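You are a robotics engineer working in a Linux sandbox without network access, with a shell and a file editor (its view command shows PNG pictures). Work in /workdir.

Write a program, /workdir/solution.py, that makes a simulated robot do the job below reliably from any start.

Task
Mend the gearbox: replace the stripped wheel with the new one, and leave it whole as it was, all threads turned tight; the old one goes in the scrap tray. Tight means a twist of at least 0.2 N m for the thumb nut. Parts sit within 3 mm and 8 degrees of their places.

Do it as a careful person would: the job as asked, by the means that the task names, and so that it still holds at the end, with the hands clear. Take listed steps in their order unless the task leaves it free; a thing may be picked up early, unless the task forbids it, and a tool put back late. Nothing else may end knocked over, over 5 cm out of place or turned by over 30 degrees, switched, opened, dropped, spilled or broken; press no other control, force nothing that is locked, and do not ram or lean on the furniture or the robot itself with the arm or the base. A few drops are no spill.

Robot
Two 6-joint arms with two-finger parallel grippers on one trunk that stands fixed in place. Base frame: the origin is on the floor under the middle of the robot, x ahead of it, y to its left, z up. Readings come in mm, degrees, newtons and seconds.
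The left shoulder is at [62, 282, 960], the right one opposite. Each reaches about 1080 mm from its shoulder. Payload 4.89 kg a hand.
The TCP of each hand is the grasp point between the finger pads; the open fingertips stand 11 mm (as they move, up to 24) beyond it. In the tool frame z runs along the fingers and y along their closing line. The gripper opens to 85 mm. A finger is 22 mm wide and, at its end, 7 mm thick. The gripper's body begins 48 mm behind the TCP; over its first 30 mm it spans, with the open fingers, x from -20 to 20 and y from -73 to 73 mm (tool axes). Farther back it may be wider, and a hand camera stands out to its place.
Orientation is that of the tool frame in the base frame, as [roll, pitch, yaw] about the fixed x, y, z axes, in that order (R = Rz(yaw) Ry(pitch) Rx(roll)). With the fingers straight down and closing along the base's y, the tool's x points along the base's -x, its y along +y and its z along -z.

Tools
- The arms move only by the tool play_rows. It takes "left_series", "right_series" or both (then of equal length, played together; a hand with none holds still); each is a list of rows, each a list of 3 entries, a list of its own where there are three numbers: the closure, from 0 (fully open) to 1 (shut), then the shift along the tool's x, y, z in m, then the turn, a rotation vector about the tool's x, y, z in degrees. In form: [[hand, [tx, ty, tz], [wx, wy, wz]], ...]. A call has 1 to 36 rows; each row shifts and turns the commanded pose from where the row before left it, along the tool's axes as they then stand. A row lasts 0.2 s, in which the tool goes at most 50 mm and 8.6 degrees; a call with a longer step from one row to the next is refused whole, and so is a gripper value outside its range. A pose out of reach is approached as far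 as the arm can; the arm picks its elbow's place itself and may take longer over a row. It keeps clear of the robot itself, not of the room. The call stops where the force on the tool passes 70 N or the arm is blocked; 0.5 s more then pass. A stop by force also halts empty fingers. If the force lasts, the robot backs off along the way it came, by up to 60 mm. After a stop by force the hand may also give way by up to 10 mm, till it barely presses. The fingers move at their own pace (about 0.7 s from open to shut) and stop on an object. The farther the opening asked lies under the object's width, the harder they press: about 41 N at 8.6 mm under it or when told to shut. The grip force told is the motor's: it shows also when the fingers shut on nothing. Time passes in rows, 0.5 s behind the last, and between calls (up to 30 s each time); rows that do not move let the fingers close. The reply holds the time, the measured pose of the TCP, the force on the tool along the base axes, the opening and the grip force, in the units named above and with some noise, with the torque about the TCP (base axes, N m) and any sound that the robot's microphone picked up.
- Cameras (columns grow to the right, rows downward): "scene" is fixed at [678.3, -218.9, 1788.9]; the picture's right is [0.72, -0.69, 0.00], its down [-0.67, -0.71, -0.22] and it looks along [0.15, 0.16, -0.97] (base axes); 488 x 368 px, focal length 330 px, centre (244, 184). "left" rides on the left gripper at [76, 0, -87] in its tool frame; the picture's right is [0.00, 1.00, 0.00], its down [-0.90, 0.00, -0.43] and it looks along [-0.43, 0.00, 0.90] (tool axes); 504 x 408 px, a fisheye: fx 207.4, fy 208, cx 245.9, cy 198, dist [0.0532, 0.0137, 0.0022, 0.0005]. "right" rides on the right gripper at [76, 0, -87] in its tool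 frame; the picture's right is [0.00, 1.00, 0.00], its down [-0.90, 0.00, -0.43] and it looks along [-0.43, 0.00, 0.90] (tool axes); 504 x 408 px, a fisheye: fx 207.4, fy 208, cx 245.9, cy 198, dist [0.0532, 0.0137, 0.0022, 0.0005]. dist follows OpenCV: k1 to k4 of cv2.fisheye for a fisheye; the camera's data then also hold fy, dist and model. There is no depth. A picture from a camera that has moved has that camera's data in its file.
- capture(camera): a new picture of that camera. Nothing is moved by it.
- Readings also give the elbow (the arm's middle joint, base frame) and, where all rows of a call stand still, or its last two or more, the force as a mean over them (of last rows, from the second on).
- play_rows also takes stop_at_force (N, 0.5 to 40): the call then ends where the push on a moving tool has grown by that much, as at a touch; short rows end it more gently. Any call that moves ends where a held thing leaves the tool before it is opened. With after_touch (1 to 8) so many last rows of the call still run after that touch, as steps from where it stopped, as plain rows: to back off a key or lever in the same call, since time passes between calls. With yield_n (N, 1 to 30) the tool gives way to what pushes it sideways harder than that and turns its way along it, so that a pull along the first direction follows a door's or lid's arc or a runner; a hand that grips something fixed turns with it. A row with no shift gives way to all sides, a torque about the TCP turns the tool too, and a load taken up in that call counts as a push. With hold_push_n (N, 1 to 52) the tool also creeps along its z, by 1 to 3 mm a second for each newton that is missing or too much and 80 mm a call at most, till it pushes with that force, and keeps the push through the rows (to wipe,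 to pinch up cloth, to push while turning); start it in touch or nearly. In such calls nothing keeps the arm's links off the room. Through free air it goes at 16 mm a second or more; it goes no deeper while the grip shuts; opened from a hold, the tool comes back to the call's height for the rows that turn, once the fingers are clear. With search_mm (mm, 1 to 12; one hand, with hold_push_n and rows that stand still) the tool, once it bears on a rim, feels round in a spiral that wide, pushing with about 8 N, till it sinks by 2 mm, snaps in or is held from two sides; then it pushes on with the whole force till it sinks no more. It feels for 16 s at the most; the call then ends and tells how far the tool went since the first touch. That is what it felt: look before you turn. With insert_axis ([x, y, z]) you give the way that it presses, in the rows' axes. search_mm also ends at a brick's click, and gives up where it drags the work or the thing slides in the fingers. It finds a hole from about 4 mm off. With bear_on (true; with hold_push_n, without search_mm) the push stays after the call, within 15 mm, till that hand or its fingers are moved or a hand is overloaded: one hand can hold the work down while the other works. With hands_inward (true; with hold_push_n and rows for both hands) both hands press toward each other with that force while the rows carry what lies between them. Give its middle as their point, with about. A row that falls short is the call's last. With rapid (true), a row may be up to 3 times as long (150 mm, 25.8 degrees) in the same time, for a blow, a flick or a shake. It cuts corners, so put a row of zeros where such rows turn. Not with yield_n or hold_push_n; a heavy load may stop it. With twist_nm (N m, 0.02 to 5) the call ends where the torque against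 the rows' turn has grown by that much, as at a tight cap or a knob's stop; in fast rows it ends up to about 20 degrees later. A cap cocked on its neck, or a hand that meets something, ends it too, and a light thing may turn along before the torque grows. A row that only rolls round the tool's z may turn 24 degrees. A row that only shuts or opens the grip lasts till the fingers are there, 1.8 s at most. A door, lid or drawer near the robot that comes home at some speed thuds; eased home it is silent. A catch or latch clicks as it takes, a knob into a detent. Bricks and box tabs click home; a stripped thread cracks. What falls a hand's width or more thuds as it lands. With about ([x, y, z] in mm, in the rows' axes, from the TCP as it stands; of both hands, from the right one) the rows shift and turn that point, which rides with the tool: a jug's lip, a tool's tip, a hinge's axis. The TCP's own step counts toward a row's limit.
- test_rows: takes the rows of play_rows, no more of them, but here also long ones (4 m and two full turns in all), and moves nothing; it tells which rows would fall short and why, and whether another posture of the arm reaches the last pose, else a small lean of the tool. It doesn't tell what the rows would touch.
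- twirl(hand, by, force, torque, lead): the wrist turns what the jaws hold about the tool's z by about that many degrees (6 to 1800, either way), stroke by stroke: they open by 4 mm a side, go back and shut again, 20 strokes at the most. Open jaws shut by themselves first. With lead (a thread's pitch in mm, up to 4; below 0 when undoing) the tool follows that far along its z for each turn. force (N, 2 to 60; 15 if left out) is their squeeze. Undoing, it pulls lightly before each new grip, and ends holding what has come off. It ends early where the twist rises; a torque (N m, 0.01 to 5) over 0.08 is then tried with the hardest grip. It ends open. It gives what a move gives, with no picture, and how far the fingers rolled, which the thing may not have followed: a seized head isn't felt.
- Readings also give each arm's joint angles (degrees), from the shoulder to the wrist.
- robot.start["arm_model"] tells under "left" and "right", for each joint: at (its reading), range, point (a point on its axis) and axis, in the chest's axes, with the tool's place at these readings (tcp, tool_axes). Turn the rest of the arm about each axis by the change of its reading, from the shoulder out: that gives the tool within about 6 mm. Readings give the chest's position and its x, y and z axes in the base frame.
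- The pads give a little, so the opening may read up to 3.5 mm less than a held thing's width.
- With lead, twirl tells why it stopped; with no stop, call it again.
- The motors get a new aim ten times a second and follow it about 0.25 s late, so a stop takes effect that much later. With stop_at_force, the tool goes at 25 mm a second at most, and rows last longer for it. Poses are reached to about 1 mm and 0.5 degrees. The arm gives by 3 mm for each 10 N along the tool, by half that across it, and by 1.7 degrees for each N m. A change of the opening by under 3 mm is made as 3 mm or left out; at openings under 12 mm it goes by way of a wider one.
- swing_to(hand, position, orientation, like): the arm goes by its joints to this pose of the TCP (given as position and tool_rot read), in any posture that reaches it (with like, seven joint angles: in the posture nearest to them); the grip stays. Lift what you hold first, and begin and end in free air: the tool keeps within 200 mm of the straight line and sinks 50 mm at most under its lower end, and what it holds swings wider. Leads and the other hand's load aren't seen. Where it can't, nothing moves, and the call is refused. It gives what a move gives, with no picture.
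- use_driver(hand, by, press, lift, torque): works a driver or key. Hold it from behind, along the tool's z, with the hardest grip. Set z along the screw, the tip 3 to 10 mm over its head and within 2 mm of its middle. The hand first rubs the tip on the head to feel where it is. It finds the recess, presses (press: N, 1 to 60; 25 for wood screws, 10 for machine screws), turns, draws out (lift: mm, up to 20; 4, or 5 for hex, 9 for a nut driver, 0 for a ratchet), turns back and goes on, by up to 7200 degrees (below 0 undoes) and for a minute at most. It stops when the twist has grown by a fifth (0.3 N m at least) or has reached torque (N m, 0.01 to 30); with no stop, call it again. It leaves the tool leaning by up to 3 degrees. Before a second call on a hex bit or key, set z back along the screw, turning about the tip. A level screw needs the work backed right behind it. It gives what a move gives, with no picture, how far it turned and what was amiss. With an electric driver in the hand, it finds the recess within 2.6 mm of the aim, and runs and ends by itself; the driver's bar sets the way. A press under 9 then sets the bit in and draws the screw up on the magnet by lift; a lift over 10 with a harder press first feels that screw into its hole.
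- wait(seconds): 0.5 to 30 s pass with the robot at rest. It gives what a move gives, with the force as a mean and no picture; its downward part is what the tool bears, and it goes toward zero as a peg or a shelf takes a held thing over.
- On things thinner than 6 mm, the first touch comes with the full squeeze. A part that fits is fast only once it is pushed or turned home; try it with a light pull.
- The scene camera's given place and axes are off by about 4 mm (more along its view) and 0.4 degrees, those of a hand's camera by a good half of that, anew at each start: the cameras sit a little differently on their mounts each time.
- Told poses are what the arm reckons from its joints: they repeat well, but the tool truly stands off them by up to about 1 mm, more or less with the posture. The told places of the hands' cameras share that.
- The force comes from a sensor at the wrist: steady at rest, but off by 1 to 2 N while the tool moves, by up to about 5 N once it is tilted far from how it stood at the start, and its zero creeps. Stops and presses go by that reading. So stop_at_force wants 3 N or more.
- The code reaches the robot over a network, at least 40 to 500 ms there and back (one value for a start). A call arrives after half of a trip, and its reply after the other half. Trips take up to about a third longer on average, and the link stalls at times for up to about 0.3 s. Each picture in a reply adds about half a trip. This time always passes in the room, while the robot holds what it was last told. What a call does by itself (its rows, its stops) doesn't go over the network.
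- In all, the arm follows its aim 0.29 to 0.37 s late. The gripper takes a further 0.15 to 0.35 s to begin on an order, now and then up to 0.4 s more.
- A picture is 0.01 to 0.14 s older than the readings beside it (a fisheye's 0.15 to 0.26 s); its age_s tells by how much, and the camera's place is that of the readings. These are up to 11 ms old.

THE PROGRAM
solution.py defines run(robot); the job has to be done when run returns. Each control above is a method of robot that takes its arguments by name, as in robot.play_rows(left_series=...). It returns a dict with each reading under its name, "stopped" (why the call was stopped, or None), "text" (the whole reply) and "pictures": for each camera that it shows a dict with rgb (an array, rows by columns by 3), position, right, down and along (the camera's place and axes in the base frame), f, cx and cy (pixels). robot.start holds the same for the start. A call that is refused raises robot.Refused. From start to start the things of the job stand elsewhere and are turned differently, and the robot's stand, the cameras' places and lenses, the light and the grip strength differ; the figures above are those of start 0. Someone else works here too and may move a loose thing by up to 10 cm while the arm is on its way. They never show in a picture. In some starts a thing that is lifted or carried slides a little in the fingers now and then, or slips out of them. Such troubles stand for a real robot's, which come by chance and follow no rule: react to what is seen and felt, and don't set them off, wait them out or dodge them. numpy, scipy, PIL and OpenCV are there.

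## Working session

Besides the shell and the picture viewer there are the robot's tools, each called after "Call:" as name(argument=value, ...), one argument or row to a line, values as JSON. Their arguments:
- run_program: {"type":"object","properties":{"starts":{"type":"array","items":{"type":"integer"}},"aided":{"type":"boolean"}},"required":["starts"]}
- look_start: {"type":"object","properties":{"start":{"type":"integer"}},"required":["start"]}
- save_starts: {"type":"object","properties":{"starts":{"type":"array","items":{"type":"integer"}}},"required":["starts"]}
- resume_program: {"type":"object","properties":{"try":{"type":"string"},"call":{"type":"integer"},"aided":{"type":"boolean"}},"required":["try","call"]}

Start 0 reads:
time: 0.0
left_position: [478.8, 291.6, 1092.8]
left_tool_rot: [-180.0, 0.1, -180.0]
left_wrist_force: [0.0, 0.0, 0.0]
left_ft_torque: [0.0, 0.0, 0.0]
left_finger_gap: 85.1
left_grasp_force: 0.0
left_joint angles: [-0.8, -9.9, 0.0, 106.3, 96.5, 90.0, -0.8]
left_elbow: [-13.1, 412.0, 1378.8]
right_position: [542.8, -139.9, 1031.2]
right_tool_rot: [180.0, 0.0, 180.0]
right_wrist_force: [0.0, 0.0, 0.0]
right_ft_torque: [0.0, 0.0, 0.0]
right_finger_gap: 85.1
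right_grasp_force: 0.0
right_joint angles: [16.2, 8.7, 0.0, 97.1, 105.9, 90.0, 16.2]
right_elbow: [120.0, -394.9, 1379.8]
chest position: [0.1, -0.2, 960.1]
chest axes: [[1.0, 0.0, 0.0], [0.0, 1.0, 0.0], [0.0, 0.0, 1.0]]
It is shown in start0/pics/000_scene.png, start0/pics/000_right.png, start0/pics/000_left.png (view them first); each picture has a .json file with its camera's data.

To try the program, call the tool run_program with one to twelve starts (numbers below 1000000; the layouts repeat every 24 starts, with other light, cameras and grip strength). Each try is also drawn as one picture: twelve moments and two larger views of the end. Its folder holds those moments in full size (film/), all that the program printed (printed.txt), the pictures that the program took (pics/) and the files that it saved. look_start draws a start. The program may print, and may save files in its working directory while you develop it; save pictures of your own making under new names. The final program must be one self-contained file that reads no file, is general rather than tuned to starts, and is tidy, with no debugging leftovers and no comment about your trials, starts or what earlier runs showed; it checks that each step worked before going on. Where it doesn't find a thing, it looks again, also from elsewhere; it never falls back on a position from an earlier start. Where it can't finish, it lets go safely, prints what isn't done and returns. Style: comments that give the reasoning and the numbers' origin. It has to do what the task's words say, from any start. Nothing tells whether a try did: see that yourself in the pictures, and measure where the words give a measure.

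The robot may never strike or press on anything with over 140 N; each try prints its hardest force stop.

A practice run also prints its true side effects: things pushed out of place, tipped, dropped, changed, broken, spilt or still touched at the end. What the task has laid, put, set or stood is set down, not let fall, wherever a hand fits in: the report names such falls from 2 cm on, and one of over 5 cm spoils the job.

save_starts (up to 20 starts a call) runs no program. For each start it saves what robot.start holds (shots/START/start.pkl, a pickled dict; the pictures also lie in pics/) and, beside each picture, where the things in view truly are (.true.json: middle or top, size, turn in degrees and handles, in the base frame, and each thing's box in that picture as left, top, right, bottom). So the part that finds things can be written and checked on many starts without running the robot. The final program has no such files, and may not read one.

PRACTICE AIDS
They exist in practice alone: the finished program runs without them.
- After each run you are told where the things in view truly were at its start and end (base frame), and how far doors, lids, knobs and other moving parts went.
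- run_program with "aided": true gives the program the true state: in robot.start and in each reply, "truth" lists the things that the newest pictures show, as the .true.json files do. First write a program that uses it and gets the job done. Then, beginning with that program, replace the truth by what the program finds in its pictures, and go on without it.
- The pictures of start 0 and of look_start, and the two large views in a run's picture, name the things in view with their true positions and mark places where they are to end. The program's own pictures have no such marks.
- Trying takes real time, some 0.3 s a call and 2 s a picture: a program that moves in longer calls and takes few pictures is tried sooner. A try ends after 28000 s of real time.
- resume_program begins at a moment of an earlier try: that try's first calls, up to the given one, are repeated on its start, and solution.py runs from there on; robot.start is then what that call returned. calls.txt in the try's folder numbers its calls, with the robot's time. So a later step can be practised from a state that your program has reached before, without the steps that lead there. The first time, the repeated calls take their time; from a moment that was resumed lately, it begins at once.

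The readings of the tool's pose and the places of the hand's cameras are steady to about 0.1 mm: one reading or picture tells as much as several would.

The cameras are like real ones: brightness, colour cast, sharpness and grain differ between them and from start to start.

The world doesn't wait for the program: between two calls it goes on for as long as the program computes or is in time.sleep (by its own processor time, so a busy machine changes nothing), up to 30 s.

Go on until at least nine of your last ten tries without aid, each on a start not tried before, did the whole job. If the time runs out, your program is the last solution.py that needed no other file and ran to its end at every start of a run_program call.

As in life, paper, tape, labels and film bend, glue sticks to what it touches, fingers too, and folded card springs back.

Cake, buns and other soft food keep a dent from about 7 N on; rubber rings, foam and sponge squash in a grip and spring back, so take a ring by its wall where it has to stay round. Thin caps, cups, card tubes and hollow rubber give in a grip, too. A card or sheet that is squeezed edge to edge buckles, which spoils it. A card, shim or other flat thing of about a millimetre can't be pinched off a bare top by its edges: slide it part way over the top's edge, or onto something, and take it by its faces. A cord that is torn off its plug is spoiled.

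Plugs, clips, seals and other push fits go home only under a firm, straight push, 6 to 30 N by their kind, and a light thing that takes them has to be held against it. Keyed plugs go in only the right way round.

```bash
cd /workdir; ls -laR . | head -50; cat start0/pics/*.json
```

```text
.:
total 16
drwxr-xr-x  4 agent agent 4096 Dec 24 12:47 .
drwxr-xr-x 22 root  root  4096 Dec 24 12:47 ..
drwxr-xr-x  2 agent agent 4096 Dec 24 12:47 pics
drwxr-xr-x  3 agent agent 4096 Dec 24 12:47 start0

./pics:
total 8
drwxr-xr-x 2 agent agent 4096 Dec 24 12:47 .
drwxr-xr-x 4 agent agent 4096 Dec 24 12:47 ..

./start0:
total 12
drwxr-xr-x 3 agent agent 4096 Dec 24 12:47 .
drwxr-xr-x 4 agent agent 4096 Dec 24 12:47 ..
drwxr-xr-x 2 agent agent 4096 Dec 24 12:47 pics

./start0/pics:
total 852
drwxr-xr-x 2 agent agent   4096 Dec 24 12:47 .
drwxr-xr-x 3 agent agent   4096 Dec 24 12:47 ..
-rw-r--r-- 1 agent agent    265 Jan  1  1970 000_left.json
-rw-r--r-- 1 agent agent 301766 Jan  1  1970 000_left.png
-rw-r--r-- 1 agent agent    265 Jan  1  1970 000_right.json
-rw-r--r-- 1 agent agent 248783 Jan  1  1970 000_right.png
-rw-r--r-- 1 agent agent    196 Jan  1  1970 000_scene.json
-rw-r--r-- 1 agent agent 298599 Jan  1  1970 000_scene.png
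{"position": [403.7, 292.8, 1180.2], "right": [0.0008, 1.0, 0.0006], "down": [0.9019, -0.001, 0.432], "along": [0.432, 0.0002, -0.9019], "f": 207.4, "cx": 245.9, "cy": 198.0, "fy": 208.0, "dist": [0.0532, 0.0137, 0.0022, 0.0005], "model": "fisheye", "age_s": 0.212}{"position": [466.9, -139.7, 1117.9], "right": [0.001, 1.0, 0.0016], "down": [0.902, -0.0016, 0.4317], "along": [0.4317, 0.001, -0.902], "f": 207.4, "cx": 245.9, "cy": 198.0, "fy": 208.0, "dist": [0.0532, 0.0137, 0.0022, 0.0005], "model": "fisheye", "age_s": 0.236}{"position": [678.3, -218.9, 1788.9], "right": [0.7245, -0.6893, 0.0], "down": [-0.672, -0.7063, -0.2224], "along": [0.1533, 0.1612, -0.9749], "f": 330.1, "cx": 244.0, "cy": 184.0, "age_s": 0.035}
```

View /workdir/start0/pics/000_scene.png

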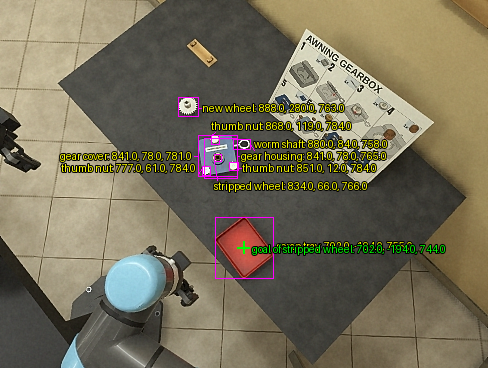

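View /workdir/start0/pics/000_right.png

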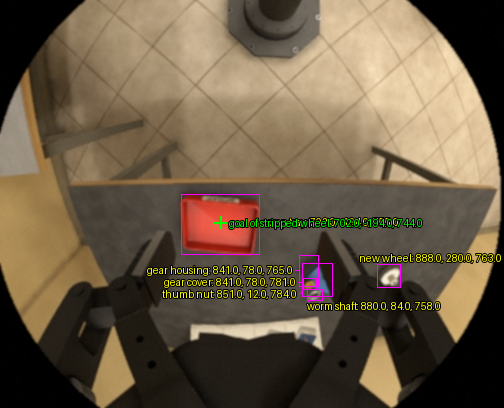

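View /workdir/start0/pics/000_left.png

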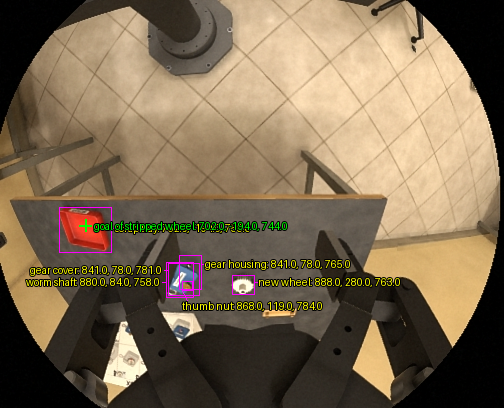

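Call:
save_starts(
  starts=[0,1,2,3,4,5,6,7,8,9,10,11,12,13,14,15,16,17,18,19],
)

```text
shots/0: start.pkl, pics/000_scene.true.json, pics/000_right.true.json, pics/000_left.true.json
shots/1: start.pkl, pics/000_scene.true.json, pics/000_right.true.json, pics/000_left.true.json
shots/2: start.pkl, pics/000_scene.true.json, pics/000_right.true.json, pics/000_left.true.json
shots/3: start.pkl, pics/000_scene.true.json, pics/000_right.true.json, pics/000_left.true.json
shots/4: start.pkl, pics/000_scene.true.json, pics/000_right.true.json, pics/000_left.true.json
shots/5: start.pkl, pics/000_scene.true.json, pics/000_right.true.json, pics/000_left.true.json
shots/6: start.pkl, pics/000_scene.true.json, pics/000_right.true.json, pics/000_left.true.json
shots/7: start.pkl, pics/000_scene.true.json, pics/000_right.true.json, pics/000_left.true.json
shots/8: start.pkl, pics/000_scene.true.json, pics/000_right.true.json, pics/000_left.true.json
shots/9: start.pkl, pics/000_scene.true.json, pics/000_right.true.json, pics/000_left.true.json
shots/10: start.pkl, pics/000_scene.true.json, pics/000_right.true.json, pics/000_left.true.json
shots/11: start.pkl, pics/000_scene.true.json, pics/000_right.true.json, pics/000_left.true.json
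shots/12: start.pkl, pics/000_scene.true.json, pics/000_right.true.json, pics/000_left.true.json
shots/13: start.pkl, pics/000_scene.true.json, pics/000_right.true.json, pics/000_left.true.json
shots/14: start.pkl, pics/000_scene.true.json, pics/000_right.true.json, pics/000_left.true.json
shots/15: start.pkl, pics/000_scene.true.json, pics/000_right.true.json, pics/000_left.true.json
shots/16: start.pkl, pics/000_scene.true.json, pics/000_right.true.json, pics/000_left.true.json
shots/17: start.pkl, pics/000_scene.true.json, pics/000_right.true.json, pics/000_left.true.json
shots/18: start.pkl, pics/000_scene.true.json, pics/000_right.true.json, pics/000_left.true.json
shots/19: start.pkl, pics/000_scene.true.json, pics/000_right.true.json, pics/000_left.true.json
```

Call:
look_start(
  start=1,
)

```text
time: 0.0
left_position: [637.4, 184.0, 1077.9]
left_tool_rot: [-180.0, 0.0, 180.0]
left_wrist_force: [0.0, 0.0, 0.0]
left_ft_torque: [0.0, 0.0, 0.0]
left_finger_gap: 85.2
left_grasp_force: 0.1
left_joint angles: [9.8, 16.4, 0.0, 80.6, 97.0, 90.0, 9.8]
left_elbow: [177.0, 393.0, 1368.0]
right_position: [593.3, -270.2, 993.2]
right_tool_rot: [-180.0, -0.1, -179.9]
right_wrist_force: [0.0, 0.0, 0.0]
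right_ft_torque: [0.0, 0.0, 0.0]
right_finger_gap: 85.2
right_grasp_force: 0.0
right_joint angles: [1.7, 9.9, 0.0, 101.5, 111.3, 90.0, 1.6]
right_elbow: [133.0, -411.0, 1379.1]
chest position: [-0.0, -0.0, 960.0]
chest axes: [[1.0, 0.0, 0.0], [0.0, 1.0, 0.0], [0.0, 0.0, 1.0]]
pictures: runs/002_start1/pics/000_scene.png, runs/002_start1/pics/000_right.png, runs/002_start1/pics/000_left.png
```

```bash
cd /workdir; ls shots/0 shots/0/pics; cat shots/0/pics/000_scene.true.json; echo; cat shots/1/pics/000_scene.true.json; python3 -c "
import pickle
d=pickle.load(open('shots/0/start.pkl','rb'))
for k,v in d.items():
    if k!='pictures': print(k,':',v)
for k,v in d['pictures'].items():
    print(k,{a:(b if a!='rgb' else b.shape) for a,b in v.items()})
"; nproc; free -g; python3 -c "import cv2,scipy,numpy;print(cv2.__version__,scipy.__version__,numpy.__version__)"; pip list 2>/dev/null
```

```text
shots/0:
pics
start.pkl

shots/0/pics:
000_left.json
000_left.png
000_left.true.json
000_right.json
000_right.png
000_right.true.json
000_scene.json
000_scene.png
000_scene.true.json
{"time_s": 0.0, "things": [{"name": "gear housing", "centre": [841.0, 78.0, 765.0], "size": [112.0, 123.0, 50.0], "yaw": -33.0, "tilt": 0, "foot_top_z": [740.0, 790.0], "box": [204, 138, 237, 178]}, {"name": "worm shaft", "centre": [880.0, 84.0, 758.0], "size": [169.0, 37.0, 18.0], "yaw": -33.0, "tilt": 0, "foot_top_z": [750.0, 767.0], "box": [233, 139, 250, 149]}, {"name": "new wheel", "centre": [888.0, 280.0, 763.0], "size": [62.0, 62.0, 47.0], "yaw": -167.0, "tilt": 0, "foot_top_z": [740.0, 787.0], "box": [178, 97, 198, 116]}, {"name": "gear cover", "centre": [841.0, 78.0, 781.0], "size": [112.0, 123.0, 19.0], "yaw": -33.0, "tilt": 0, "foot_top_z": [772.0, 791.0], "box": [198, 135, 237, 176]}, {"name":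 "thumb nut", "centre": [777.0, 61.0, 784.0], "size": [25.0, 25.0, 15.0], "yaw": -33.0, "tilt": 0, "foot_top_z": [777.0, 792.0], "box": [202, 166, 210, 175]}, {"name": "thumb nut", "centre": [851.0, 12.0, 784.0], "size": [25.0, 25.0, 15.0], "yaw": -33.0, "tilt": 0, "foot_top_z": [777.0, 792.0], "box": [229, 162, 238, 170]}, {"name": "thumb nut", "centre": [868.0, 119.0, 784.0], "size": [25.0, 25.0, 15.0], "yaw": -33.0, "tilt": 0, "foot_top_z": [777.0, 792.0], "box": [211, 135, 219, 144]}, {"name": "stripped wheel", "centre": [834.0, 66.0, 766.0], "size": [62.0, 62.0, 47.0], "yaw": -33.0, "tilt": 0, "foot_top_z": [742.0, 789.0], "box": [214, 154, 221, 161]}, {"name": "scrap tray", "top": [702.0, -194.0, 744.0], "size": [144.0, 114.0], "yaw": -96.0}, {"name": "scrap tray", "centre": [702.0, -194.0, 755.0], "size": [150.0, 120.0, 30.0], "yaw": -96.0, "tilt": 0, "foot_top_z": [740.0, 770.0], "box": [215, 217, 273, 278]}]}
{"time_s": 0.0, "things": [{"name": "gear housing", "centre": [832.0, -48.0, 765.0], "size": [112.0, 123.0, 50.0], "yaw": -111.0, "tilt": 0, "foot_top_z": [740.0, 790.0], "box": [171, 163, 232, 216]}, {"name": "worm shaft", "centre": [846.0, -85.0, 758.0], "size": [169.0, 37.0, 18.0], "yaw": -111.0, "tilt": 0, "foot_top_z": [750.0, 767.0], "box": [224, 184, 246, 202]}, {"name": "new wheel", "centre": [936.0, 90.0, 763.0], "size": [62.0, 62.0, 47.0], "yaw": -53.0, "tilt": 0, "foot_top_z": [740.0, 787.0], "box": [144, 120, 171, 147]}, {"name": "bronze bush", "centre": [819.0, -43.0, 777.0], "size": [30.0, 30.0, 21.0], "yaw": -111.0, "tilt": 0, "foot_top_z": [766.0, 787.0], "box": [190, 179, 202, 191]}, {"name": "gear cover", "centre": [832.0, -48.0, 781.0], "size": [112.0, 123.0, 19.0], "yaw": -111.0, "tilt": 0, "foot_top_z": [772.0, 791.0], "box": [172, 151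, 231, 214]}, {"name": "thumb nut", "centre": [801.0, 11.0, 784.0], "size": [25.0, 25.0, 15.0], "yaw": -111.0, "tilt": 0, "foot_top_z": [777.0, 792.0], "box": [167, 182, 178, 194]}, {"name": "thumb nut", "centre": [770.0, -72.0, 784.0], "size": [25.0, 25.0, 15.0], "yaw": -111.0, "tilt": 0, "foot_top_z": [777.0, 792.0], "box": [197, 202, 209, 213]}, {"name": "thumb nut", "centre": [878.0, -65.0, 784.0], "size": [25.0, 25.0, 15.0], "yaw": -111.0, "tilt": 0, "foot_top_z": [777.0, 792.0], "box": [205, 159, 216, 170]}, {"name": "stripped wheel", "centre": [819.0, -43.0, 766.0], "size": [62.0, 62.0, 47.0], "yaw": -111.0, "tilt": 0, "foot_top_z": [742.0, 789.0], "box": [192, 181, 201, 190]}, {"name": "scrap tray", "top": [849.0, -339.0, 744.0], "size": [144.0, 114.0], "yaw": -72.0}, {"name": "scrap tray", "centre": [849.0, -339.0, 755.0], "size": [150.0, 120.0, 30.0], "yaw": -72.0, "tilt": 0, "foot_top_z": [740.0, 770.0], "box": [285, 174, 353, 229]}]}stopped : None
text : time: 0.0
left_position: [478.8, 291.6, 1092.8]
left_tool_rot: [-180.0, 0.1, -180.0]
left_wrist_force: [0.0, 0.0, 0.0]
left_ft_torque: [0.0, 0.0, 0.0]
left_finger_gap: 85.1
left_grasp_force: 0.0
left_joint angles: [-0.8, -9.9, 0.0, 106.3, 96.5, 90.0, -0.8]
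left_elbow: [-13.1, 412.0, 1378.8]
right_position: [542.8, -139.9, 1031.2]
right_tool_rot: [180.0, 0.0, 180.0]
right_wrist_force: [0.0, 0.0, 0.0]
right_ft_torque: [0.0, 0.0, 0.0]
right_finger_gap: 85.1
right_grasp_force: 0.0
right_joint angles: [16.2, 8.7, 0.0, 97.1, 105.9, 90.0, 16.2]
right_elbow: [120.0, -394.9, 1379.8]
chest position: [0.1, -0.2, 960.1]
chest axes: [[1.0, 0.0, 0.0], [0.0, 1.0, 0.0], [0.0, 0.0, 1.0]]
time : 0.0
left_position : [478.8, 291.6, 1092.8]
left_tool_rot : [-180.0, 0.1, -180.0]
left_wrist_force : [0.0, 0.0, 0.0]
left_ft_torque : [0.0, 0.0, 0.0]
left_finger_gap : 85.1
left_grasp_force : 0.0
left_joint angles : [-0.8, -9.9, 0.0, 106.3, 96.5, 90.0, -0.8]
left_elbow : [-13.1, 412.0, 1378.8]
right_position : [542.8, -139.9, 1031.2]
right_tool_rot : [180.0, 0.0, 180.0]
right_wrist_force : [0.0, 0.0, 0.0]
right_ft_torque : [0.0, 0.0, 0.0]
right_finger_gap : 85.1
right_grasp_force : 0.0
right_joint angles : [16.2, 8.7, 0.0, 97.1, 105.9, 90.0, 16.2]
right_elbow : [120.0, -394.9, 1379.8]
chest position : [0.1, -0.2, 960.1]
chest axes : [[1.0, 0.0, 0.0], [0.0, 1.0, 0.0], [0.0, 0.0, 1.0]]
arm_model : {'left': {'at': [-0.77, -9.87, 0.0, 106.31, 96.49, 90.0, -0.78], 'range': [[-170.0, 170.0], [-95.0, 112.0], [0.0, 0.0], [2.0, 164.0], [-66.0, 273.0], [-170.0, 170.0], [-175.0, 175.0]], 'point': [[60.0, 420.0, 0.0], [61.8, 282.0, 0.0], [61.8, 282.0, 0.0], [-12.8, 412.0, 418.7], [376.7, 417.2, 374.8], [378.4, 290.2, 374.7], [478.5, 291.6, 274.8]], 'axis': [[0.0, 0.0, -1.0], [-0.0134, 0.9999, 0.0], [0.0, 0.0, 0.0], [-0.0134, 0.9999, 0.0], [0.0134, -0.9999, 0.0], [0.9999, 0.0134, 0.0009], [-0.0009, 0.0001, 1.0]], 'slides': [False, False, False, False, False, False, False], 'tcp': [478.7, 291.6, 132.8], 'tool_axes': [[-1.0, 0.0003, -0.0009], [0.0003, 1.0, -0.0001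], [0.0009, -0.0001, -1.0]]}, 'right': {'at': [16.22, 8.72, 0.0, 97.11, 105.86, 89.98, 16.23], 'range': [[-170.0, 170.0], [-95.0, 112.0], [0.0, 0.0], [2.0, 164.0], [-66.0, 273.0], [-170.0, 170.0], [-175.0, 175.0]], 'point': [[60.0, -420.0, 0.0], [21.4, -287.5, 0.0], [21.4, -287.5, 0.0], [119.9, -395.3, 420.1], [482.0, -289.9, 313.2], [446.6, -168.0, 313.2], [542.6, -140.0, 213.2]], 'axis': [[0.0, 0.0, 1.0], [-0.2794, 0.9602, 0.0], [0.0, 0.0, 0.0], [-0.2794, 0.9602, 0.0], [0.2794, -0.9602, 0.0], [-0.9602, -0.2794, -0.0005], [0.0004, 0.0005, -1.0]], 'slides': [False, False, False, False, False, False, False], 'tcp': [542.7, -139.9, 71.2], 'tool_axes': [[-1.0, 0.0001, -0.0004], [0.0001, 1.0, 0.0005], [0.0004, 0.0005, -1.0]]}}
scene {'position': array([ 678.3, -218.9, 1788.9]), 'right': array([ 0.7245, -0.6893,  0.    ]), 'down': array([-0.672 , -0.7063, -0.2224]), 'along': array([ 0.1533,  0.1612, -0.9749]), 'f': 330.1, 'cx': 244.0, 'cy': 184.0, 'age_s': 0.035, 'rgb': (368, 488, 3)}
right {'position': array([ 466.9, -139.7, 1117.9]), 'right': array([0.001 , 1.    , 0.0016]), 'down': array([ 0.902 , -0.0016,  0.4317]), 'along': array([ 0.4317,  0.001 , -0.902 ]), 'f': 207.4, 'cx': 245.9, 'cy': 198.0, 'fy': 208.0, 'dist': array([0.0532, 0.0137, 0.0022, 0.0005]), 'model': 'fisheye', 'age_s': 0.236, 'rgb': (408, 504, 3)}
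left {'position': array([ 403.7,  292.8, 1180.2]), 'right': array([8.e-04, 1.e+00, 6.e-04]), 'down': array([ 0.9019, -0.001 ,  0.432 ]), 'along': array([ 4.320e-01,  2.000e-04, -9.019e-01]), 'f': 207.4, 'cx': 245.9, 'cy': 198.0, 'fy': 208.0, 'dist': array([0.0532, 0.0137, 0.0022, 0.0005]), 'model': 'fisheye', 'age_s': 0.212, 'rgb': (408, 504, 3)}
2
               total        used        free      shared  buff/cache   available
Mem:               3           0           3           0           0           3
Swap:              0           0           0
4.12.0 1.16.1 2.3.5
```

View /workdir/runs/002_start1/pics/000_scene.png

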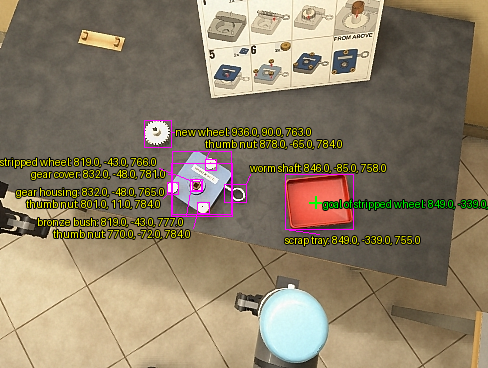

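```bash
cd /workdir; mkdir -p v; cat > mont.py <<'E'
import pickle,cv2,numpy as np,sys
ims=[]
for s in range(20):
    d=pickle.load(open(f'shots/{s}/start.pkl','rb'))
    im=d['pictures']['scene']['rgb'][:,:,::-1].copy()
    print(s,im.shape,d['pictures']['scene']['position'],d['pictures']['scene']['f'],d['left_position'],d['right_position'],d['chest position'], d['pictures']['left']['rgb'].shape,d['pictures']['left']['f'])
    im=cv2.resize(im,(488,368))
    cv2.putText(im,str(s),(5,25),0,1,(0,255,255),2)
    ims.append(im)
cv2.imwrite('v/m0.png',np.vstack([np.hstack(ims[i*4:i*4+4]) for i in range(3)]))
cv2.imwrite('v/m1.png',np.vstack([np.hstack(ims[i*4:i*4+4]) for i in range(3,5)]))
E
python3 mont.py; python3 - <<'E'
import json
for s in range(20):
    t=json.load(open(f'/workdir/shots/{s}/pics/000_scene.true.json'))['things']
    print(s,[(x['name'][:9],x.get('centre'),x['yaw'],x['size']) for x in t if 'centre' in x and x['name'] in('gear housing','new wheel','scrap tray')])
E
```

```text
0 (368, 488, 3) [ 678.3 -218.9 1788.9] 330.1 [478.8, 291.6, 1092.8] [542.8, -139.9, 1031.2] [0.1, -0.2, 960.1] (408, 504, 3) 207.4
1 (368, 488, 3) [ 634.8 -207.2 1765.3] 421.1 [637.4, 184.0, 1077.9] [593.3, -270.2, 993.2] [-0.0, -0.0, 960.0] (408, 504, 3) 207.4
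2 (368, 488, 3) [ 568.8   12.1 1716.5] 433.4 [705.9, 313.0, 1027.4] [648.4, -232.6, 1041.4] [-0.0, 0.0, 960.2] (408, 504, 3) 207.4
3 (368, 488, 3) [ 637.4 -189.7 1730. ] 485.4 [513.4, 224.9, 1047.1] [655.8, -223.9, 1049.3] [0.1, -0.1, 960.0] (408, 504, 3) 207.4
4 (368, 488, 3) [ 586.1 -206.3 1726.1] 453.4 [591.7, 251.9, 986.1] [530.7, -180.2, 1071.1] [-0.3, -0.1, 960.1] (408, 504, 3) 207.4
5 (368, 488, 3) [ 513.7 -732.1 1324.1] 465.0 [555.2, 214.0, 1025.7] [623.8, -268.9, 985.5] [0.0, 0.2, 960.1] (408, 504, 3) 207.4
6 (368, 488, 3) [ 549.4  -11.  1780.7] 433.0 [618.7, 147.7, 1068.7] [643.3, -416.7, 996.4] [0.1, 0.2, 960.1] (408, 504, 3) 207.4
7 (368, 488, 3) [ 652.  -120.2 1700.3] 383.7 [631.2, 180.4, 994.3] [688.1, -324.2, 1039.5] [-0.1, 0.2, 960.2] (408, 504, 3) 207.4
8 (368, 488, 3) [ 643.1    2.6 1726. ] 342.4 [662.3, 267.0, 1088.8] [512.3, -227.7, 1021.2] [-0.1, 0.1, 960.0] (408, 504, 3) 207.4
9 (368, 488, 3) [ 500.5   93.6 1758.3] 403.6 [584.8, 314.5, 1040.2] [597.3, -257.7, 1021.1] [0.0, 0.1, 960.1] (408, 504, 3) 207.4
10 (368, 488, 3) [5.8970e+02 5.0000e-01 1.8066e+03] 393.0 [673.1, 383.3, 1037.9] [583.8, -123.8, 988.8] [-0.1, 0.1, 960.0] (408, 504, 3) 207.4
11 (368, 488, 3) [ 538.1  -27.4 2034.3] 505.5 [675.8, 261.7, 1024.4] [663.9, -334.9, 985.3] [-0.1, -0.1, 959.9] (408, 504, 3) 207.4
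12 (368, 488, 3) [ 648.8  140.2 1777.1] 425.4 [540.5, 247.6, 1077.7] [534.1, -170.7, 1081.7] [-0.1, 0.1, 960.2] (408, 504, 3) 207.4
13 (368, 488, 3) [ 541.3  -90.1 1757.4] 405.8 [595.9, 222.8, 1028.8] [688.5, -346.2, 1064.7] [0.1, 0.1, 960.2] (408, 504, 3) 207.4
14 (368, 488, 3) [ 599.2   -4.7 1749.7] 409.0 [584.7, 301.0, 1086.3] [537.1, -162.6, 1062.5] [0.0, 0.1, 959.8] (408, 504, 3) 207.4
15 (368, 488, 3) [ 681.   143.2 1703.9] 407.5 [647.4, 229.0, 1055.4] [594.1, -282.5, 1059.7] [0.1, 0.1, 960.1] (408, 504, 3) 207.4
16 (368, 488, 3) [ 620.5  145.2 1752. ] 434.4 [698.6, 343.9, 1022.9] [622.1, -295.4, 1081.8] [0.0, -0.1, 960.1] (408, 504, 3) 207.4
17 (368, 488, 3) [ 627.7  -29.  1784.1] 429.4 [547.5, 323.7, 1056.2] [591.4, -178.4, 1003.3] [0.1, -0.1, 960.1] (408, 504, 3) 207.4
18 (368, 488, 3) [ 574.8   47.  1697.3] 392.6 [621.0, 252.6, 1076.5] [541.4, -144.5, 1058.7] [0.1, 0.2, 959.8] (408, 504, 3) 207.4
19 (368, 488, 3) [ 559.6  102.6 1670.5] 415.5 [574.7, 246.9, 1018.2] [670.6, -189.7, 985.4] [-0.0, -0.2, 959.9] (408, 504, 3) 207.4
0 [('gear hous', [841.0, 78.0, 765.0], -33.0, [112.0, 123.0, 50.0]), ('new wheel', [888.0, 280.0, 763.0], -167.0, [62.0, 62.0, 47.0]), ('scrap tra', [702.0, -194.0, 755.0], -96.0, [150.0, 120.0, 30.0])]
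1 [('gear hous', [832.0, -48.0, 765.0], -111.0, [112.0, 123.0, 50.0]), ('new wheel', [936.0, 90.0, 763.0], -53.0, [62.0, 62.0, 47.0]), ('scrap tra', [849.0, -339.0, 755.0], -72.0, [150.0, 120.0, 30.0])]
2 [('gear hous', [771.0, 29.0, 765.0], -133.0, [112.0, 123.0, 50.0]), ('new wheel', [826.0, 238.0, 763.0], -167.0, [62.0, 62.0, 47.0]), ('scrap tra', [870.0, -195.0, 755.0], -96.0, [150.0, 120.0, 30.0])]
3 [('gear hous', [743.0, 36.0, 765.0], -53.0, [112.0, 123.0, 50.0]), ('new wheel', [814.0, 197.0, 763.0], -70.0, [62.0, 62.0, 47.0])]
4 [('gear hous', [746.0, 26.0, 765.0], -138.0, [112.0, 123.0, 50.0]), ('new wheel', [932.0, 128.0, 763.0], 50.0, [62.0, 62.0, 47.0])]
5 [('gear hous', [867.0, -52.0, 765.0], -83.0, [112.0, 123.0, 50.0]), ('new wheel', [870.0, 159.0, 763.0], 177.0, [62.0, 62.0, 47.0]), ('scrap tra', [870.0, -267.0, 755.0], -103.0, [150.0, 120.0, 30.0])]
6 [('gear hous', [846.0, -46.0, 765.0], -24.0, [112.0, 123.0, 50.0]), ('new wheel', [924.0, 155.0, 763.0], 99.0, [62.0, 62.0, 47.0]), ('scrap tra', [719.0, -342.0, 755.0], -71.0, [150.0, 120.0, 30.0])]
7 [('gear hous', [775.0, -55.0, 765.0], -30.0, [112.0, 123.0, 50.0]), ('new wheel', [953.0, -59.0, 763.0], 168.0, [62.0, 62.0, 47.0]), ('scrap tra', [851.0, -246.0, 755.0], -96.0, [150.0, 120.0, 30.0])]
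8 [('gear hous', [854.0, -17.0, 765.0], -145.0, [112.0, 123.0, 50.0]), ('new wheel', [764.0, 138.0, 763.0], -101.0, [62.0, 62.0, 47.0])]
9 [('gear hous', [800.0, 43.0, 765.0], -53.0, [112.0, 123.0, 50.0]), ('new wheel', [941.0, 171.0, 763.0], -23.0, [62.0, 62.0, 47.0]), ('scrap tra', [806.0, -149.0, 755.0], 6.0, [150.0, 120.0, 30.0])]
10 [('gear hous', [764.0, 140.0, 765.0], -102.0, [112.0, 123.0, 50.0]), ('new wheel', [915.0, 73.0, 763.0], -150.0, [62.0, 62.0, 47.0]), ('scrap tra', [815.0, -159.0, 755.0], -96.0, [150.0, 120.0, 30.0])]
11 [('gear hous', [832.0, 6.0, 765.0], -33.0, [112.0, 123.0, 50.0]), ('new wheel', [849.0, 168.0, 763.0], 63.0, [62.0, 62.0, 47.0]), ('scrap tra', [824.0, -194.0, 755.0], -67.0, [150.0, 120.0, 30.0])]
12 [('gear hous', [783.0, 190.0, 765.0], -31.0, [112.0, 123.0, 50.0]), ('new wheel', [960.0, 43.0, 763.0], -15.0, [62.0, 62.0, 47.0])]
13 [('gear hous', [763.0, -2.0, 765.0], -117.0, [112.0, 123.0, 50.0]), ('new wheel', [831.0, 246.0, 763.0], -160.0, [62.0, 62.0, 47.0]), ('scrap tra', [897.0, -246.0, 755.0], -112.0, [150.0, 120.0, 30.0])]
14 [('gear hous', [798.0, 62.0, 765.0], -98.0, [112.0, 123.0, 50.0]), ('new wheel', [908.0, 180.0, 763.0], -75.0, [62.0, 62.0, 47.0]), ('scrap tra', [747.0, -177.0, 755.0], -90.0, [150.0, 120.0, 30.0])]
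15 [('gear hous', [760.0, -7.0, 765.0], -65.0, [112.0, 123.0, 50.0]), ('new wheel', [901.0, 81.0, 763.0], 14.0, [62.0, 62.0, 47.0]), ('scrap tra', [911.0, -273.0, 755.0], -75.0, [150.0, 120.0, 30.0])]
16 [('gear hous', [836.0, 29.0, 765.0], -115.0, [112.0, 123.0, 50.0]), ('new wheel', [898.0, 213.0, 763.0], 159.0, [62.0, 62.0, 47.0]), ('scrap tra', [805.0, -234.0, 755.0], -90.0, [150.0, 120.0, 30.0])]
17 [('gear hous', [875.0, 84.0, 765.0], -54.0, [112.0, 123.0, 50.0]), ('new wheel', [890.0, 285.0, 763.0], -63.0, [62.0, 62.0, 47.0]), ('scrap tra', [726.0, -138.0, 755.0], -83.0, [150.0, 120.0, 30.0])]
18 [('gear hous', [746.0, 66.0, 765.0], -100.0, [112.0, 123.0, 50.0]), ('new wheel', [790.0, 199.0, 763.0], 45.0, [62.0, 62.0, 47.0])]
19 [('gear hous', [858.0, 74.0, 765.0], -94.0, [112.0, 123.0, 50.0]), ('new wheel', [806.0, 216.0, 763.0], 43.0, [62.0, 62.0, 47.0]), ('scrap tra', [825.0, -152.0, 755.0], -109.0, [150.0, 120.0, 30.0])]
```

View /workdir/v/m0.png

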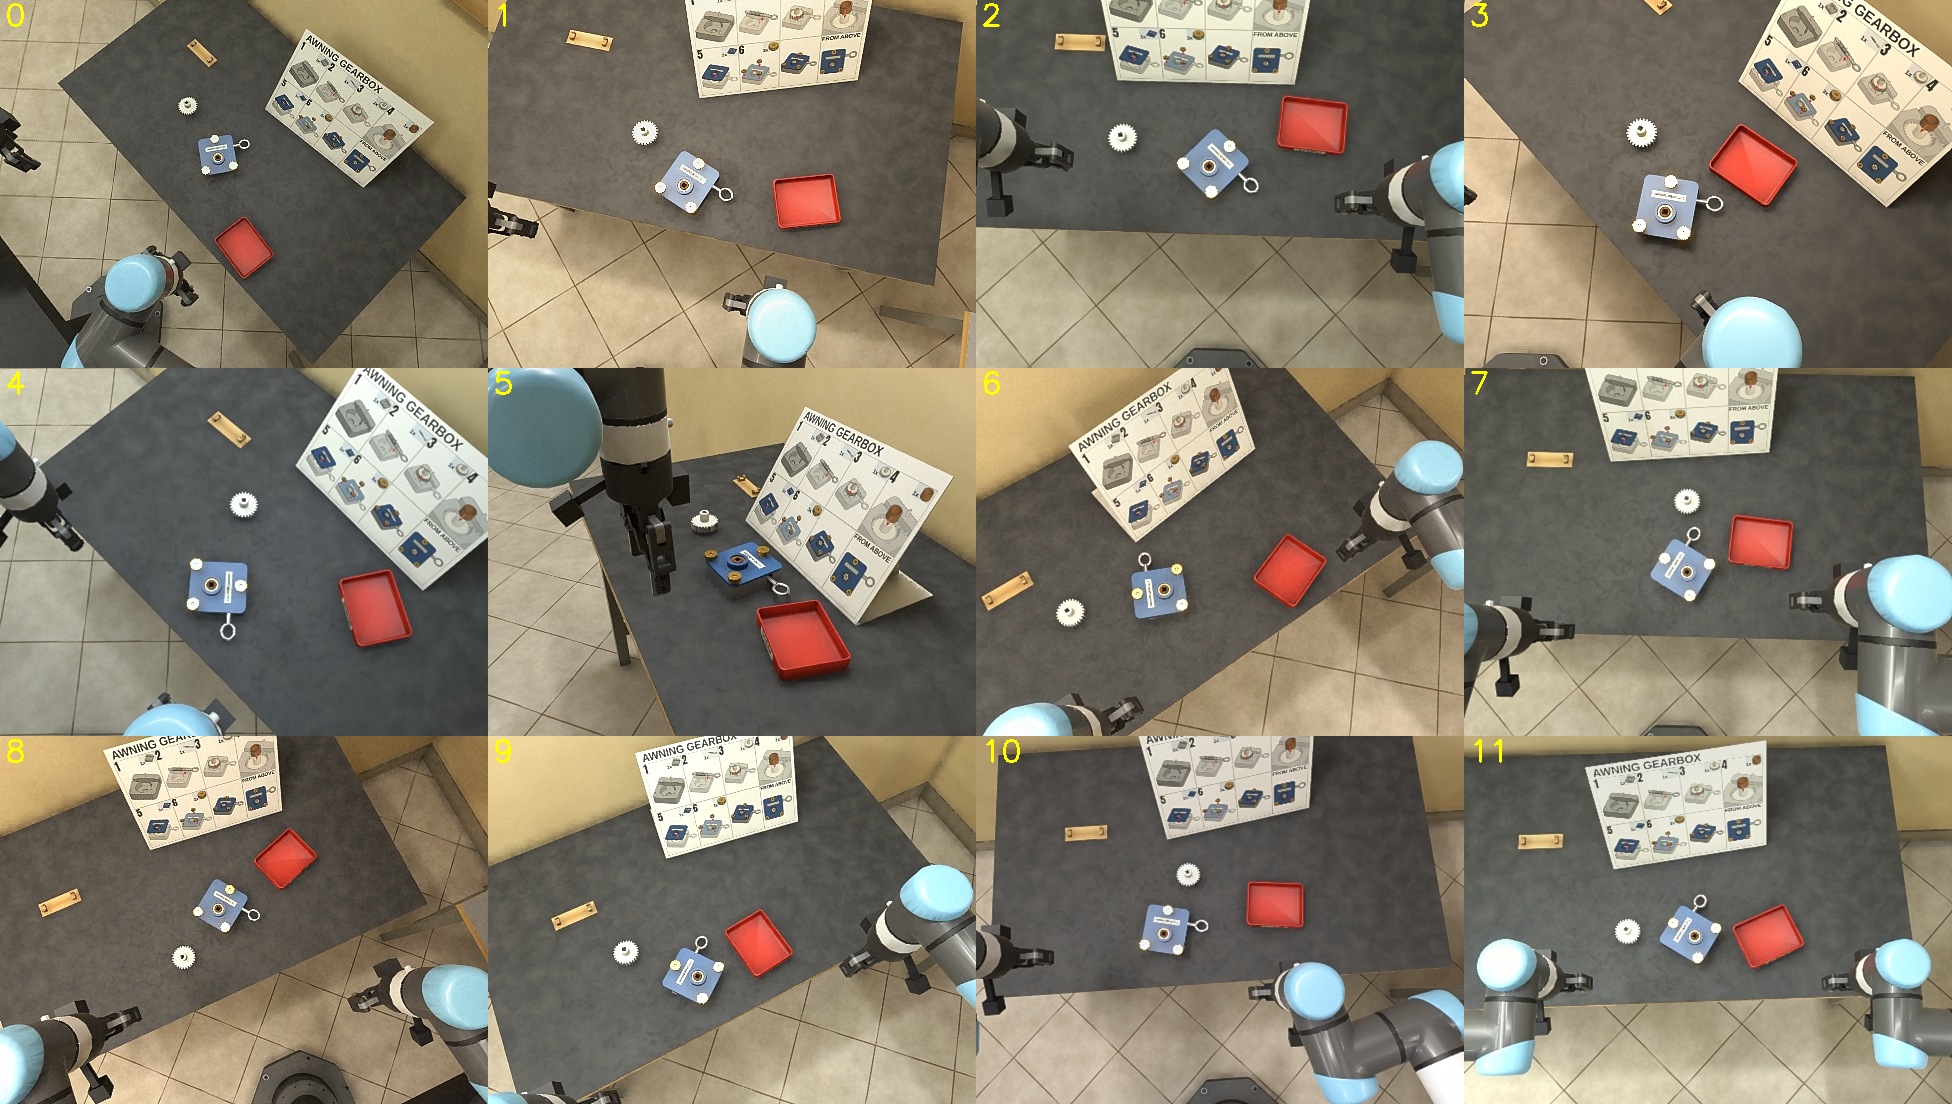

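View /workdir/v/m1.png

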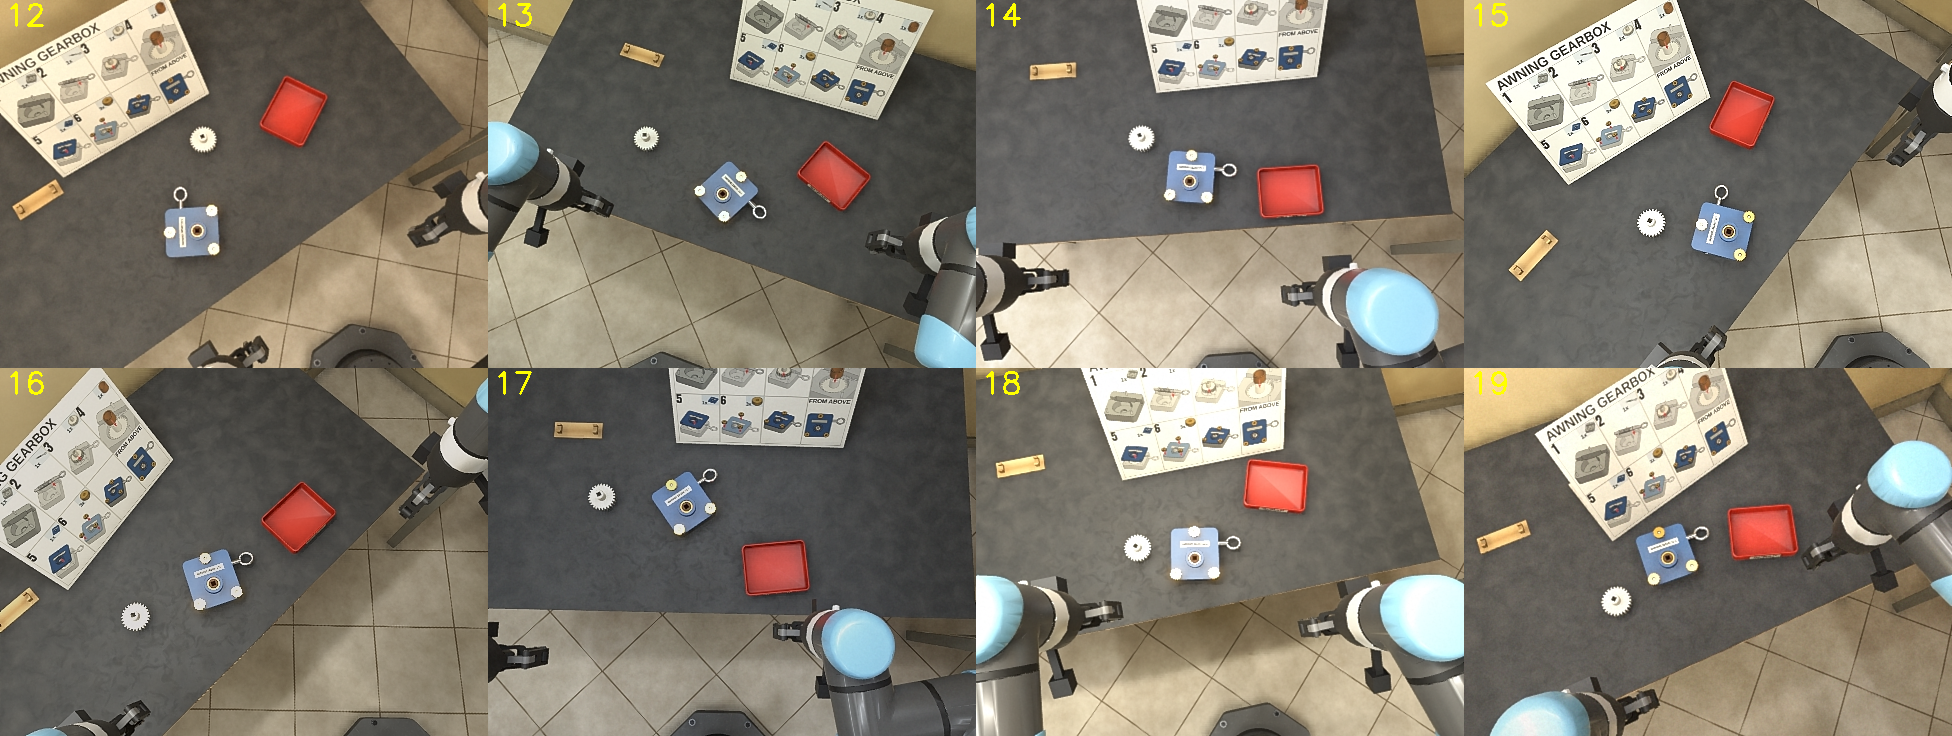

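```bash
cd /workdir; cat > lib0.py <<'E'
import numpy as np, cv2
from scipy.spatial.transform import Rotation as Rot

def rot_of(rpy): return Rot.from_euler('xyz', rpy, degrees=True).as_matrix()
def down(yaw=0.0, lean=0.0):
    return Rot.from_euler('z', yaw, degrees=True).as_matrix() @ Rot.from_euler('y', -lean, degrees=True).as_matrix() @ np.diag([-1.,1,-1])
class Arm:
    def __init__(s, robot, side):
        s.robot, s.side = robot, side
        s.take(robot.start); s.grip=float(np.clip(1-s.gap/85,0,1)) if s.gap>83 or robot.start[side+'_grasp_force']<3 else 1.0
    def take(s, r):
        s.r=r
        s.p=np.array(r[s.side+'_position'],float); s.R=rot_of(r[s.side+'_tool_rot'])
        s.gap=r[s.side+'_finger_gap']; s.F=np.array(r[s.side+'_wrist_force']); s.T=np.array(r[s.side+'_ft_torque'])
        return r
    def rows(s, rows, **kw):
        for i in range(0,len(rows),36):
            r=s.take(s.robot.play_rows(**{s.side+'_series':rows[i:i+36]},**kw))
            if r['stopped']: break
        return r
    def go(s, p=None, R=None, gap=None, step=40., turn=8., **kw):
        p=s.p if p is None else np.array(p,float); R=s.R if R is None else R
        if gap is not None: s.grip=float(np.clip(1-gap/85,0,1))
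        w=Rot.from_matrix(s.R.T@R).as_rotvec()
        n=max(1,int(np.ceil(max(np.linalg.norm(p-s.p)/step,np.degrees(np.linalg.norm(w))/turn))))
        rows=[];Rk=s.R
        for k in range(n):
            rows.append([s.grip,(Rk.T@(p-s.p)/n/1000).tolist(),np.degrees(w/n).tolist()])
            Rk=Rk@Rot.from_rotvec(w/n).as_matrix()
        r=s.rows(rows,**kw)
        print(s.side,'go',np.round(p,1),'->',s.p,r[s.side+'_tool_rot'],'F',s.F,'T',s.T,'gap',s.gap,r[s.side+'_grasp_force'],r['stopped'])
        return r
    def shut(s,gap):
        s.grip=float(np.clip(1-gap/85,0,1))
        r=s.rows([[s.grip,[0,0,0],[0,0,0]]]*3)
        print(s.side,'shut',gap,s.p,'F',s.F,'T',s.T,'gap',s.gap,r[s.side+'_grasp_force'],r['stopped'])
    def pic(s):
        return s.robot.capture(camera=s.side)['pictures'][s.side]
def thing(r,name):
    return [t for t in r['truth'] if t['name']==name and 'centre' in t]
E
cat > body.py <<'E'
def run(robot):
    print(robot.start['truth'])
    R=Arm(robot,'right'); L=Arm(robot,'left')
    c=np.array(thing(robot.start,'gear housing')[0]['centre'])
    r=R.go([700,-100,1050],down(0,30)); print(r['text'], r['pictures'].keys())
    R.pic()
    R.go([900,-60,1000],down(0,30)); R.pic()
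    R.go([960,0,960],down(0,30)); R.pic()
    R.go([960,-120,960],down(0,30)); R.pic()
    R.go([c[0],c[1],900],down(0,0)); R.pic()
    R.go([c[0],c[1],850],down(0,0)); R.pic()
    R.go([c[0],c[1],825],down(0,0)); R.pic()
    R.go([c[0]+40,c[1],850],down(0,-25)); R.pic()
    R.go([c[0]-80,c[1],830],down(0,20)); R.pic()
    w=np.array(thing(robot.start,'new wheel')[0]['centre'])
    R.go([c[0],c[1],900],down(0,0))
    R.go([700,-200,1000],down(0,0))
    L.go([w[0],w[1],900],down(0,0)); L.pic()
    L.go([w[0],w[1],820],down(0,0)); L.pic()
    L.go([w[0]-20,w[1],810],down(0,35)); L.pic()
    L.go([w[0],w[1],900],down(0,0))
E
cat lib0.py body.py > solution.py
python3 - <<'E'
import pickle,numpy as np
for s,pts in ((0,[(265,108),(364,187),(305,30),(434,122)]),(1,[(211,98),(369,82)])):
    c=pickle.load(open(f'/workdir/shots/{s}/start.pkl','rb'))['pictures']['scene']
    for u,v in pts:
        d=c['along']+c['right']*(u-c['cx'])/c['f']+c['down']*(v-c['cy'])/c['f']
        for z in (740,950): print(s,u,v,c['position']+d*(z-c['position'][2])/d[2])
E
```

```text
0 265 108 [1080.40537925   99.01046337  740.        ]
0 265 108 [999.89996439  35.36169103 950.        ]
0 364 187 [1119.11778825 -321.75586739  740.        ]
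0 364 187 [1030.86177192 -301.16312056  950.        ]
0 305 30 [1401.55608313  218.56593153  740.        ]
0 305 30 [1256.75316821  130.98098957  950.        ]
0 434 122 [1461.24307477 -334.55637039  740.        ]
0 434 122 [1304.49024256 -311.40083813  950.        ]
1 211 98 [1064.38520936  -24.85997759  740.        ]
1 211 98 [976.39838212 -62.2065149  950.        ]
1 369 82 [1197.60954352 -421.3596903   740.        ]
1 369 82 [1082.33596102 -377.495909    950.        ]
```

Call:
run_program(
  starts=[0],
  aided=true,
)

```text
start 0: the program ran to its end; ended at 27 s after 27 calls; force stops 0; side effects: none; picture: runs/003_start0/film.png
truly, at the start (base frame, mm): gear housing middle [841.0, 78.0, 765.0], turned -33.0 degrees; worm shaft middle [880.0, 84.0, 758.0], turned -33.0 degrees; new wheel middle [888.0, 280.0, 763.0], turned -167.0 degrees; gear cover middle [841.0, 78.0, 781.0], turned -33.0 degrees; thumb nut middle [777.0, 61.0, 784.0], turned -33.0 degrees; thumb nut middle [851.0, 12.0, 784.0], turned -33.0 degrees; thumb nut middle [868.0, 119.0, 784.0], turned -33.0 degrees; stripped wheel middle [834.0, 66.0, 766.0], turned -33.0 degrees; scrap tray top [702.0, -194.0, 744.0], turned -96.0 degrees; scrap tray middle [702.0, -194.0, 755.0], turned -96.0 degrees
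truly, at the end (base frame, mm): gear housing middle [841.0, 78.0, 765.0], turned -33.0 degrees; worm shaft middle [880.0, 84.0, 758.0], turned -33.0 degrees; new wheel middle [888.0, 280.0, 763.0], turned -167.0 degrees; bronze bush middle [834.0, 66.0, 777.0], turned -33.0 degrees; gear cover middle [841.0, 78.0, 781.0], turned -33.0 degrees; thumb nut middle [777.0, 61.0, 784.0], turned -33.0 degrees; thumb nut middle [851.0, 12.0, 784.0], turned -33.0 degrees; thumb nut middle [868.0, 119.0, 784.0], turned -33.0 degrees; stripped wheel middle [834.0, 66.0, 766.0], turned -33.0 degrees; scrap tray top [702.0, -194.0, 744.0], turned -96.0 degrees; scrap tray middle [702.0, -194.0, 755.0], turned -96.0 degrees; shaft rest middle [1065.0, 410.0, 749.0], turned -90.0 degrees
force: [0.0, -0.1, -0.2]
left_ft_torque: [0.01, -0.01, 0.0]
left_finger_gap: 85.1
left_grasp_force: 0.1
left_joint angles: [-0.8, -9.9, 0.0, 106.3, 96.5, 90.0, -0.8]
left_elbow: [-13.1, 412.0, 1378.8]
right_position: [699.6, -100.3, 1049.7]
right_tool_rot: [-179.9, 29.7, 179.9]
right_wrist_force: [0.1, 1.4, -0.7]
right_ft_torque: [-0.22, -0.01, -0.06]
right_finger_gap: 85.1
right_grasp_force: 0.0
right_joint angles: [19.0, 19.8, 0.0, 92.2, 140.4, 99.4, 16.7]
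right_elbow: [193.9, -366.0, 1359.9]
right joints allow a turn about the tool's z of: [150.0, -190.0]
chest position: [0.1, -0.2, 960.1]
chest axes: [[1.0, 0.0, 0.0], [0.0, 1.0, 0.0], [0.0, 0.0, 1.0]] dict_keys([])
right go [ 900.  -60. 1000.] -> [ 899.5  -58.8 1002.3] [179.9, 30.3, 179.8] F [ 0.   0.6 -0.2] T [-0.12  0.01 -0.01] gap 85.1 0.1 None
right go [960.   0. 960.] -> [9.606e+02 2.000e-01 9.599e+02] [-179.9, 29.8, -179.7] F [ 0.1  0.6 -1. ] T [-0.11 -0.04 -0.02] gap 85.1 0.2 None
right go [ 960. -120.  960.] -> [ 960.2 -120.2  958.9] [179.8, 30.2, 179.7] F [ 0.1  1.3 -0.9] T [-0.22 -0.03 -0.05] gap 85.1 0.0 None
right go [841.  78. 900.] -> [857.4  46.  909.2] [-180.0, 4.9, -179.9] F [ 0.1 -0.9 -0.5] T [0.11 0.02 0.02] gap 85.1 0.1 None
right go [841.  78. 850.] -> [850.7  55.7 889.3] [179.9, 3.7, -179.9] F [ 0.6 -0.4 -0.6] T [0.02 0.08 0.03] gap 85.1 0.1 None
right go [841.  78. 825.] -> [842.1  69.7 846.1] [179.8, 1.6, -180.0] F [ 0.2 -0.3 -0.1] T [0.01 0.05 0.02] gap 85.1 0.0 None
right go [881.  78. 850.] -> [841.7  69.1 845.9] [179.4, 1.2, -180.0] F [ 0.3 -0.3 -0.5] T [0.04 0.03 0.03] gap 85.1 0.1 None
right go [761.  78. 830.] -> [761.1  77.3 830. ] [-180.0, 20.1, -179.9] F [ 0.2  1.  -0.6] T [-0.18  0.02 -0.04] gap 85.1 0.2 None
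right go [841.  78. 900.] -> [831.6  76.4 891.6] [179.9, 2.5, -179.9] F [-0.2 -0.5 -0.2] T [ 0.05 -0.01  0.01] gap 85.1 0.0 None
right go [ 700. -200. 1000.] -> [ 698.5 -199.  1000.9] [180.0, 0.1, -179.9] F [-0.7 -0.2 -1. ] T [ 0.03 -0.07  0.02] gap 85.1 0.1 None
left go [888. 280. 900.] -> [887.4 279.2 899.4] [180.0, -0.1, 180.0] F [-0.5 -0.2  0.1] T [ 0.02 -0.08  0.  ] gap 85.1 0.1 None
left go [888. 280. 820.] -> [887.9 280.2 820.2] [180.0, 0.0, 180.0] F [ 0.2 -0.2  0.7] T [0.03 0.02 0.02] gap 85.1 0.1 None
left go [868. 280. 810.] -> [868.5 280.6 810.2] [-179.8, 35.1, -179.9] F [-1.  -0.7 -0.2] T [ 0.11 -0.09  0.05] gap 85.1 0.1 None
left go [888. 280. 900.] -> [887.8 278.6 899.4] [179.7, 0.0, 179.9] F [ 0.3  0.4 -0.4] T [-0.05  0.05 -0.01] gap 85.1 0.1 None
```

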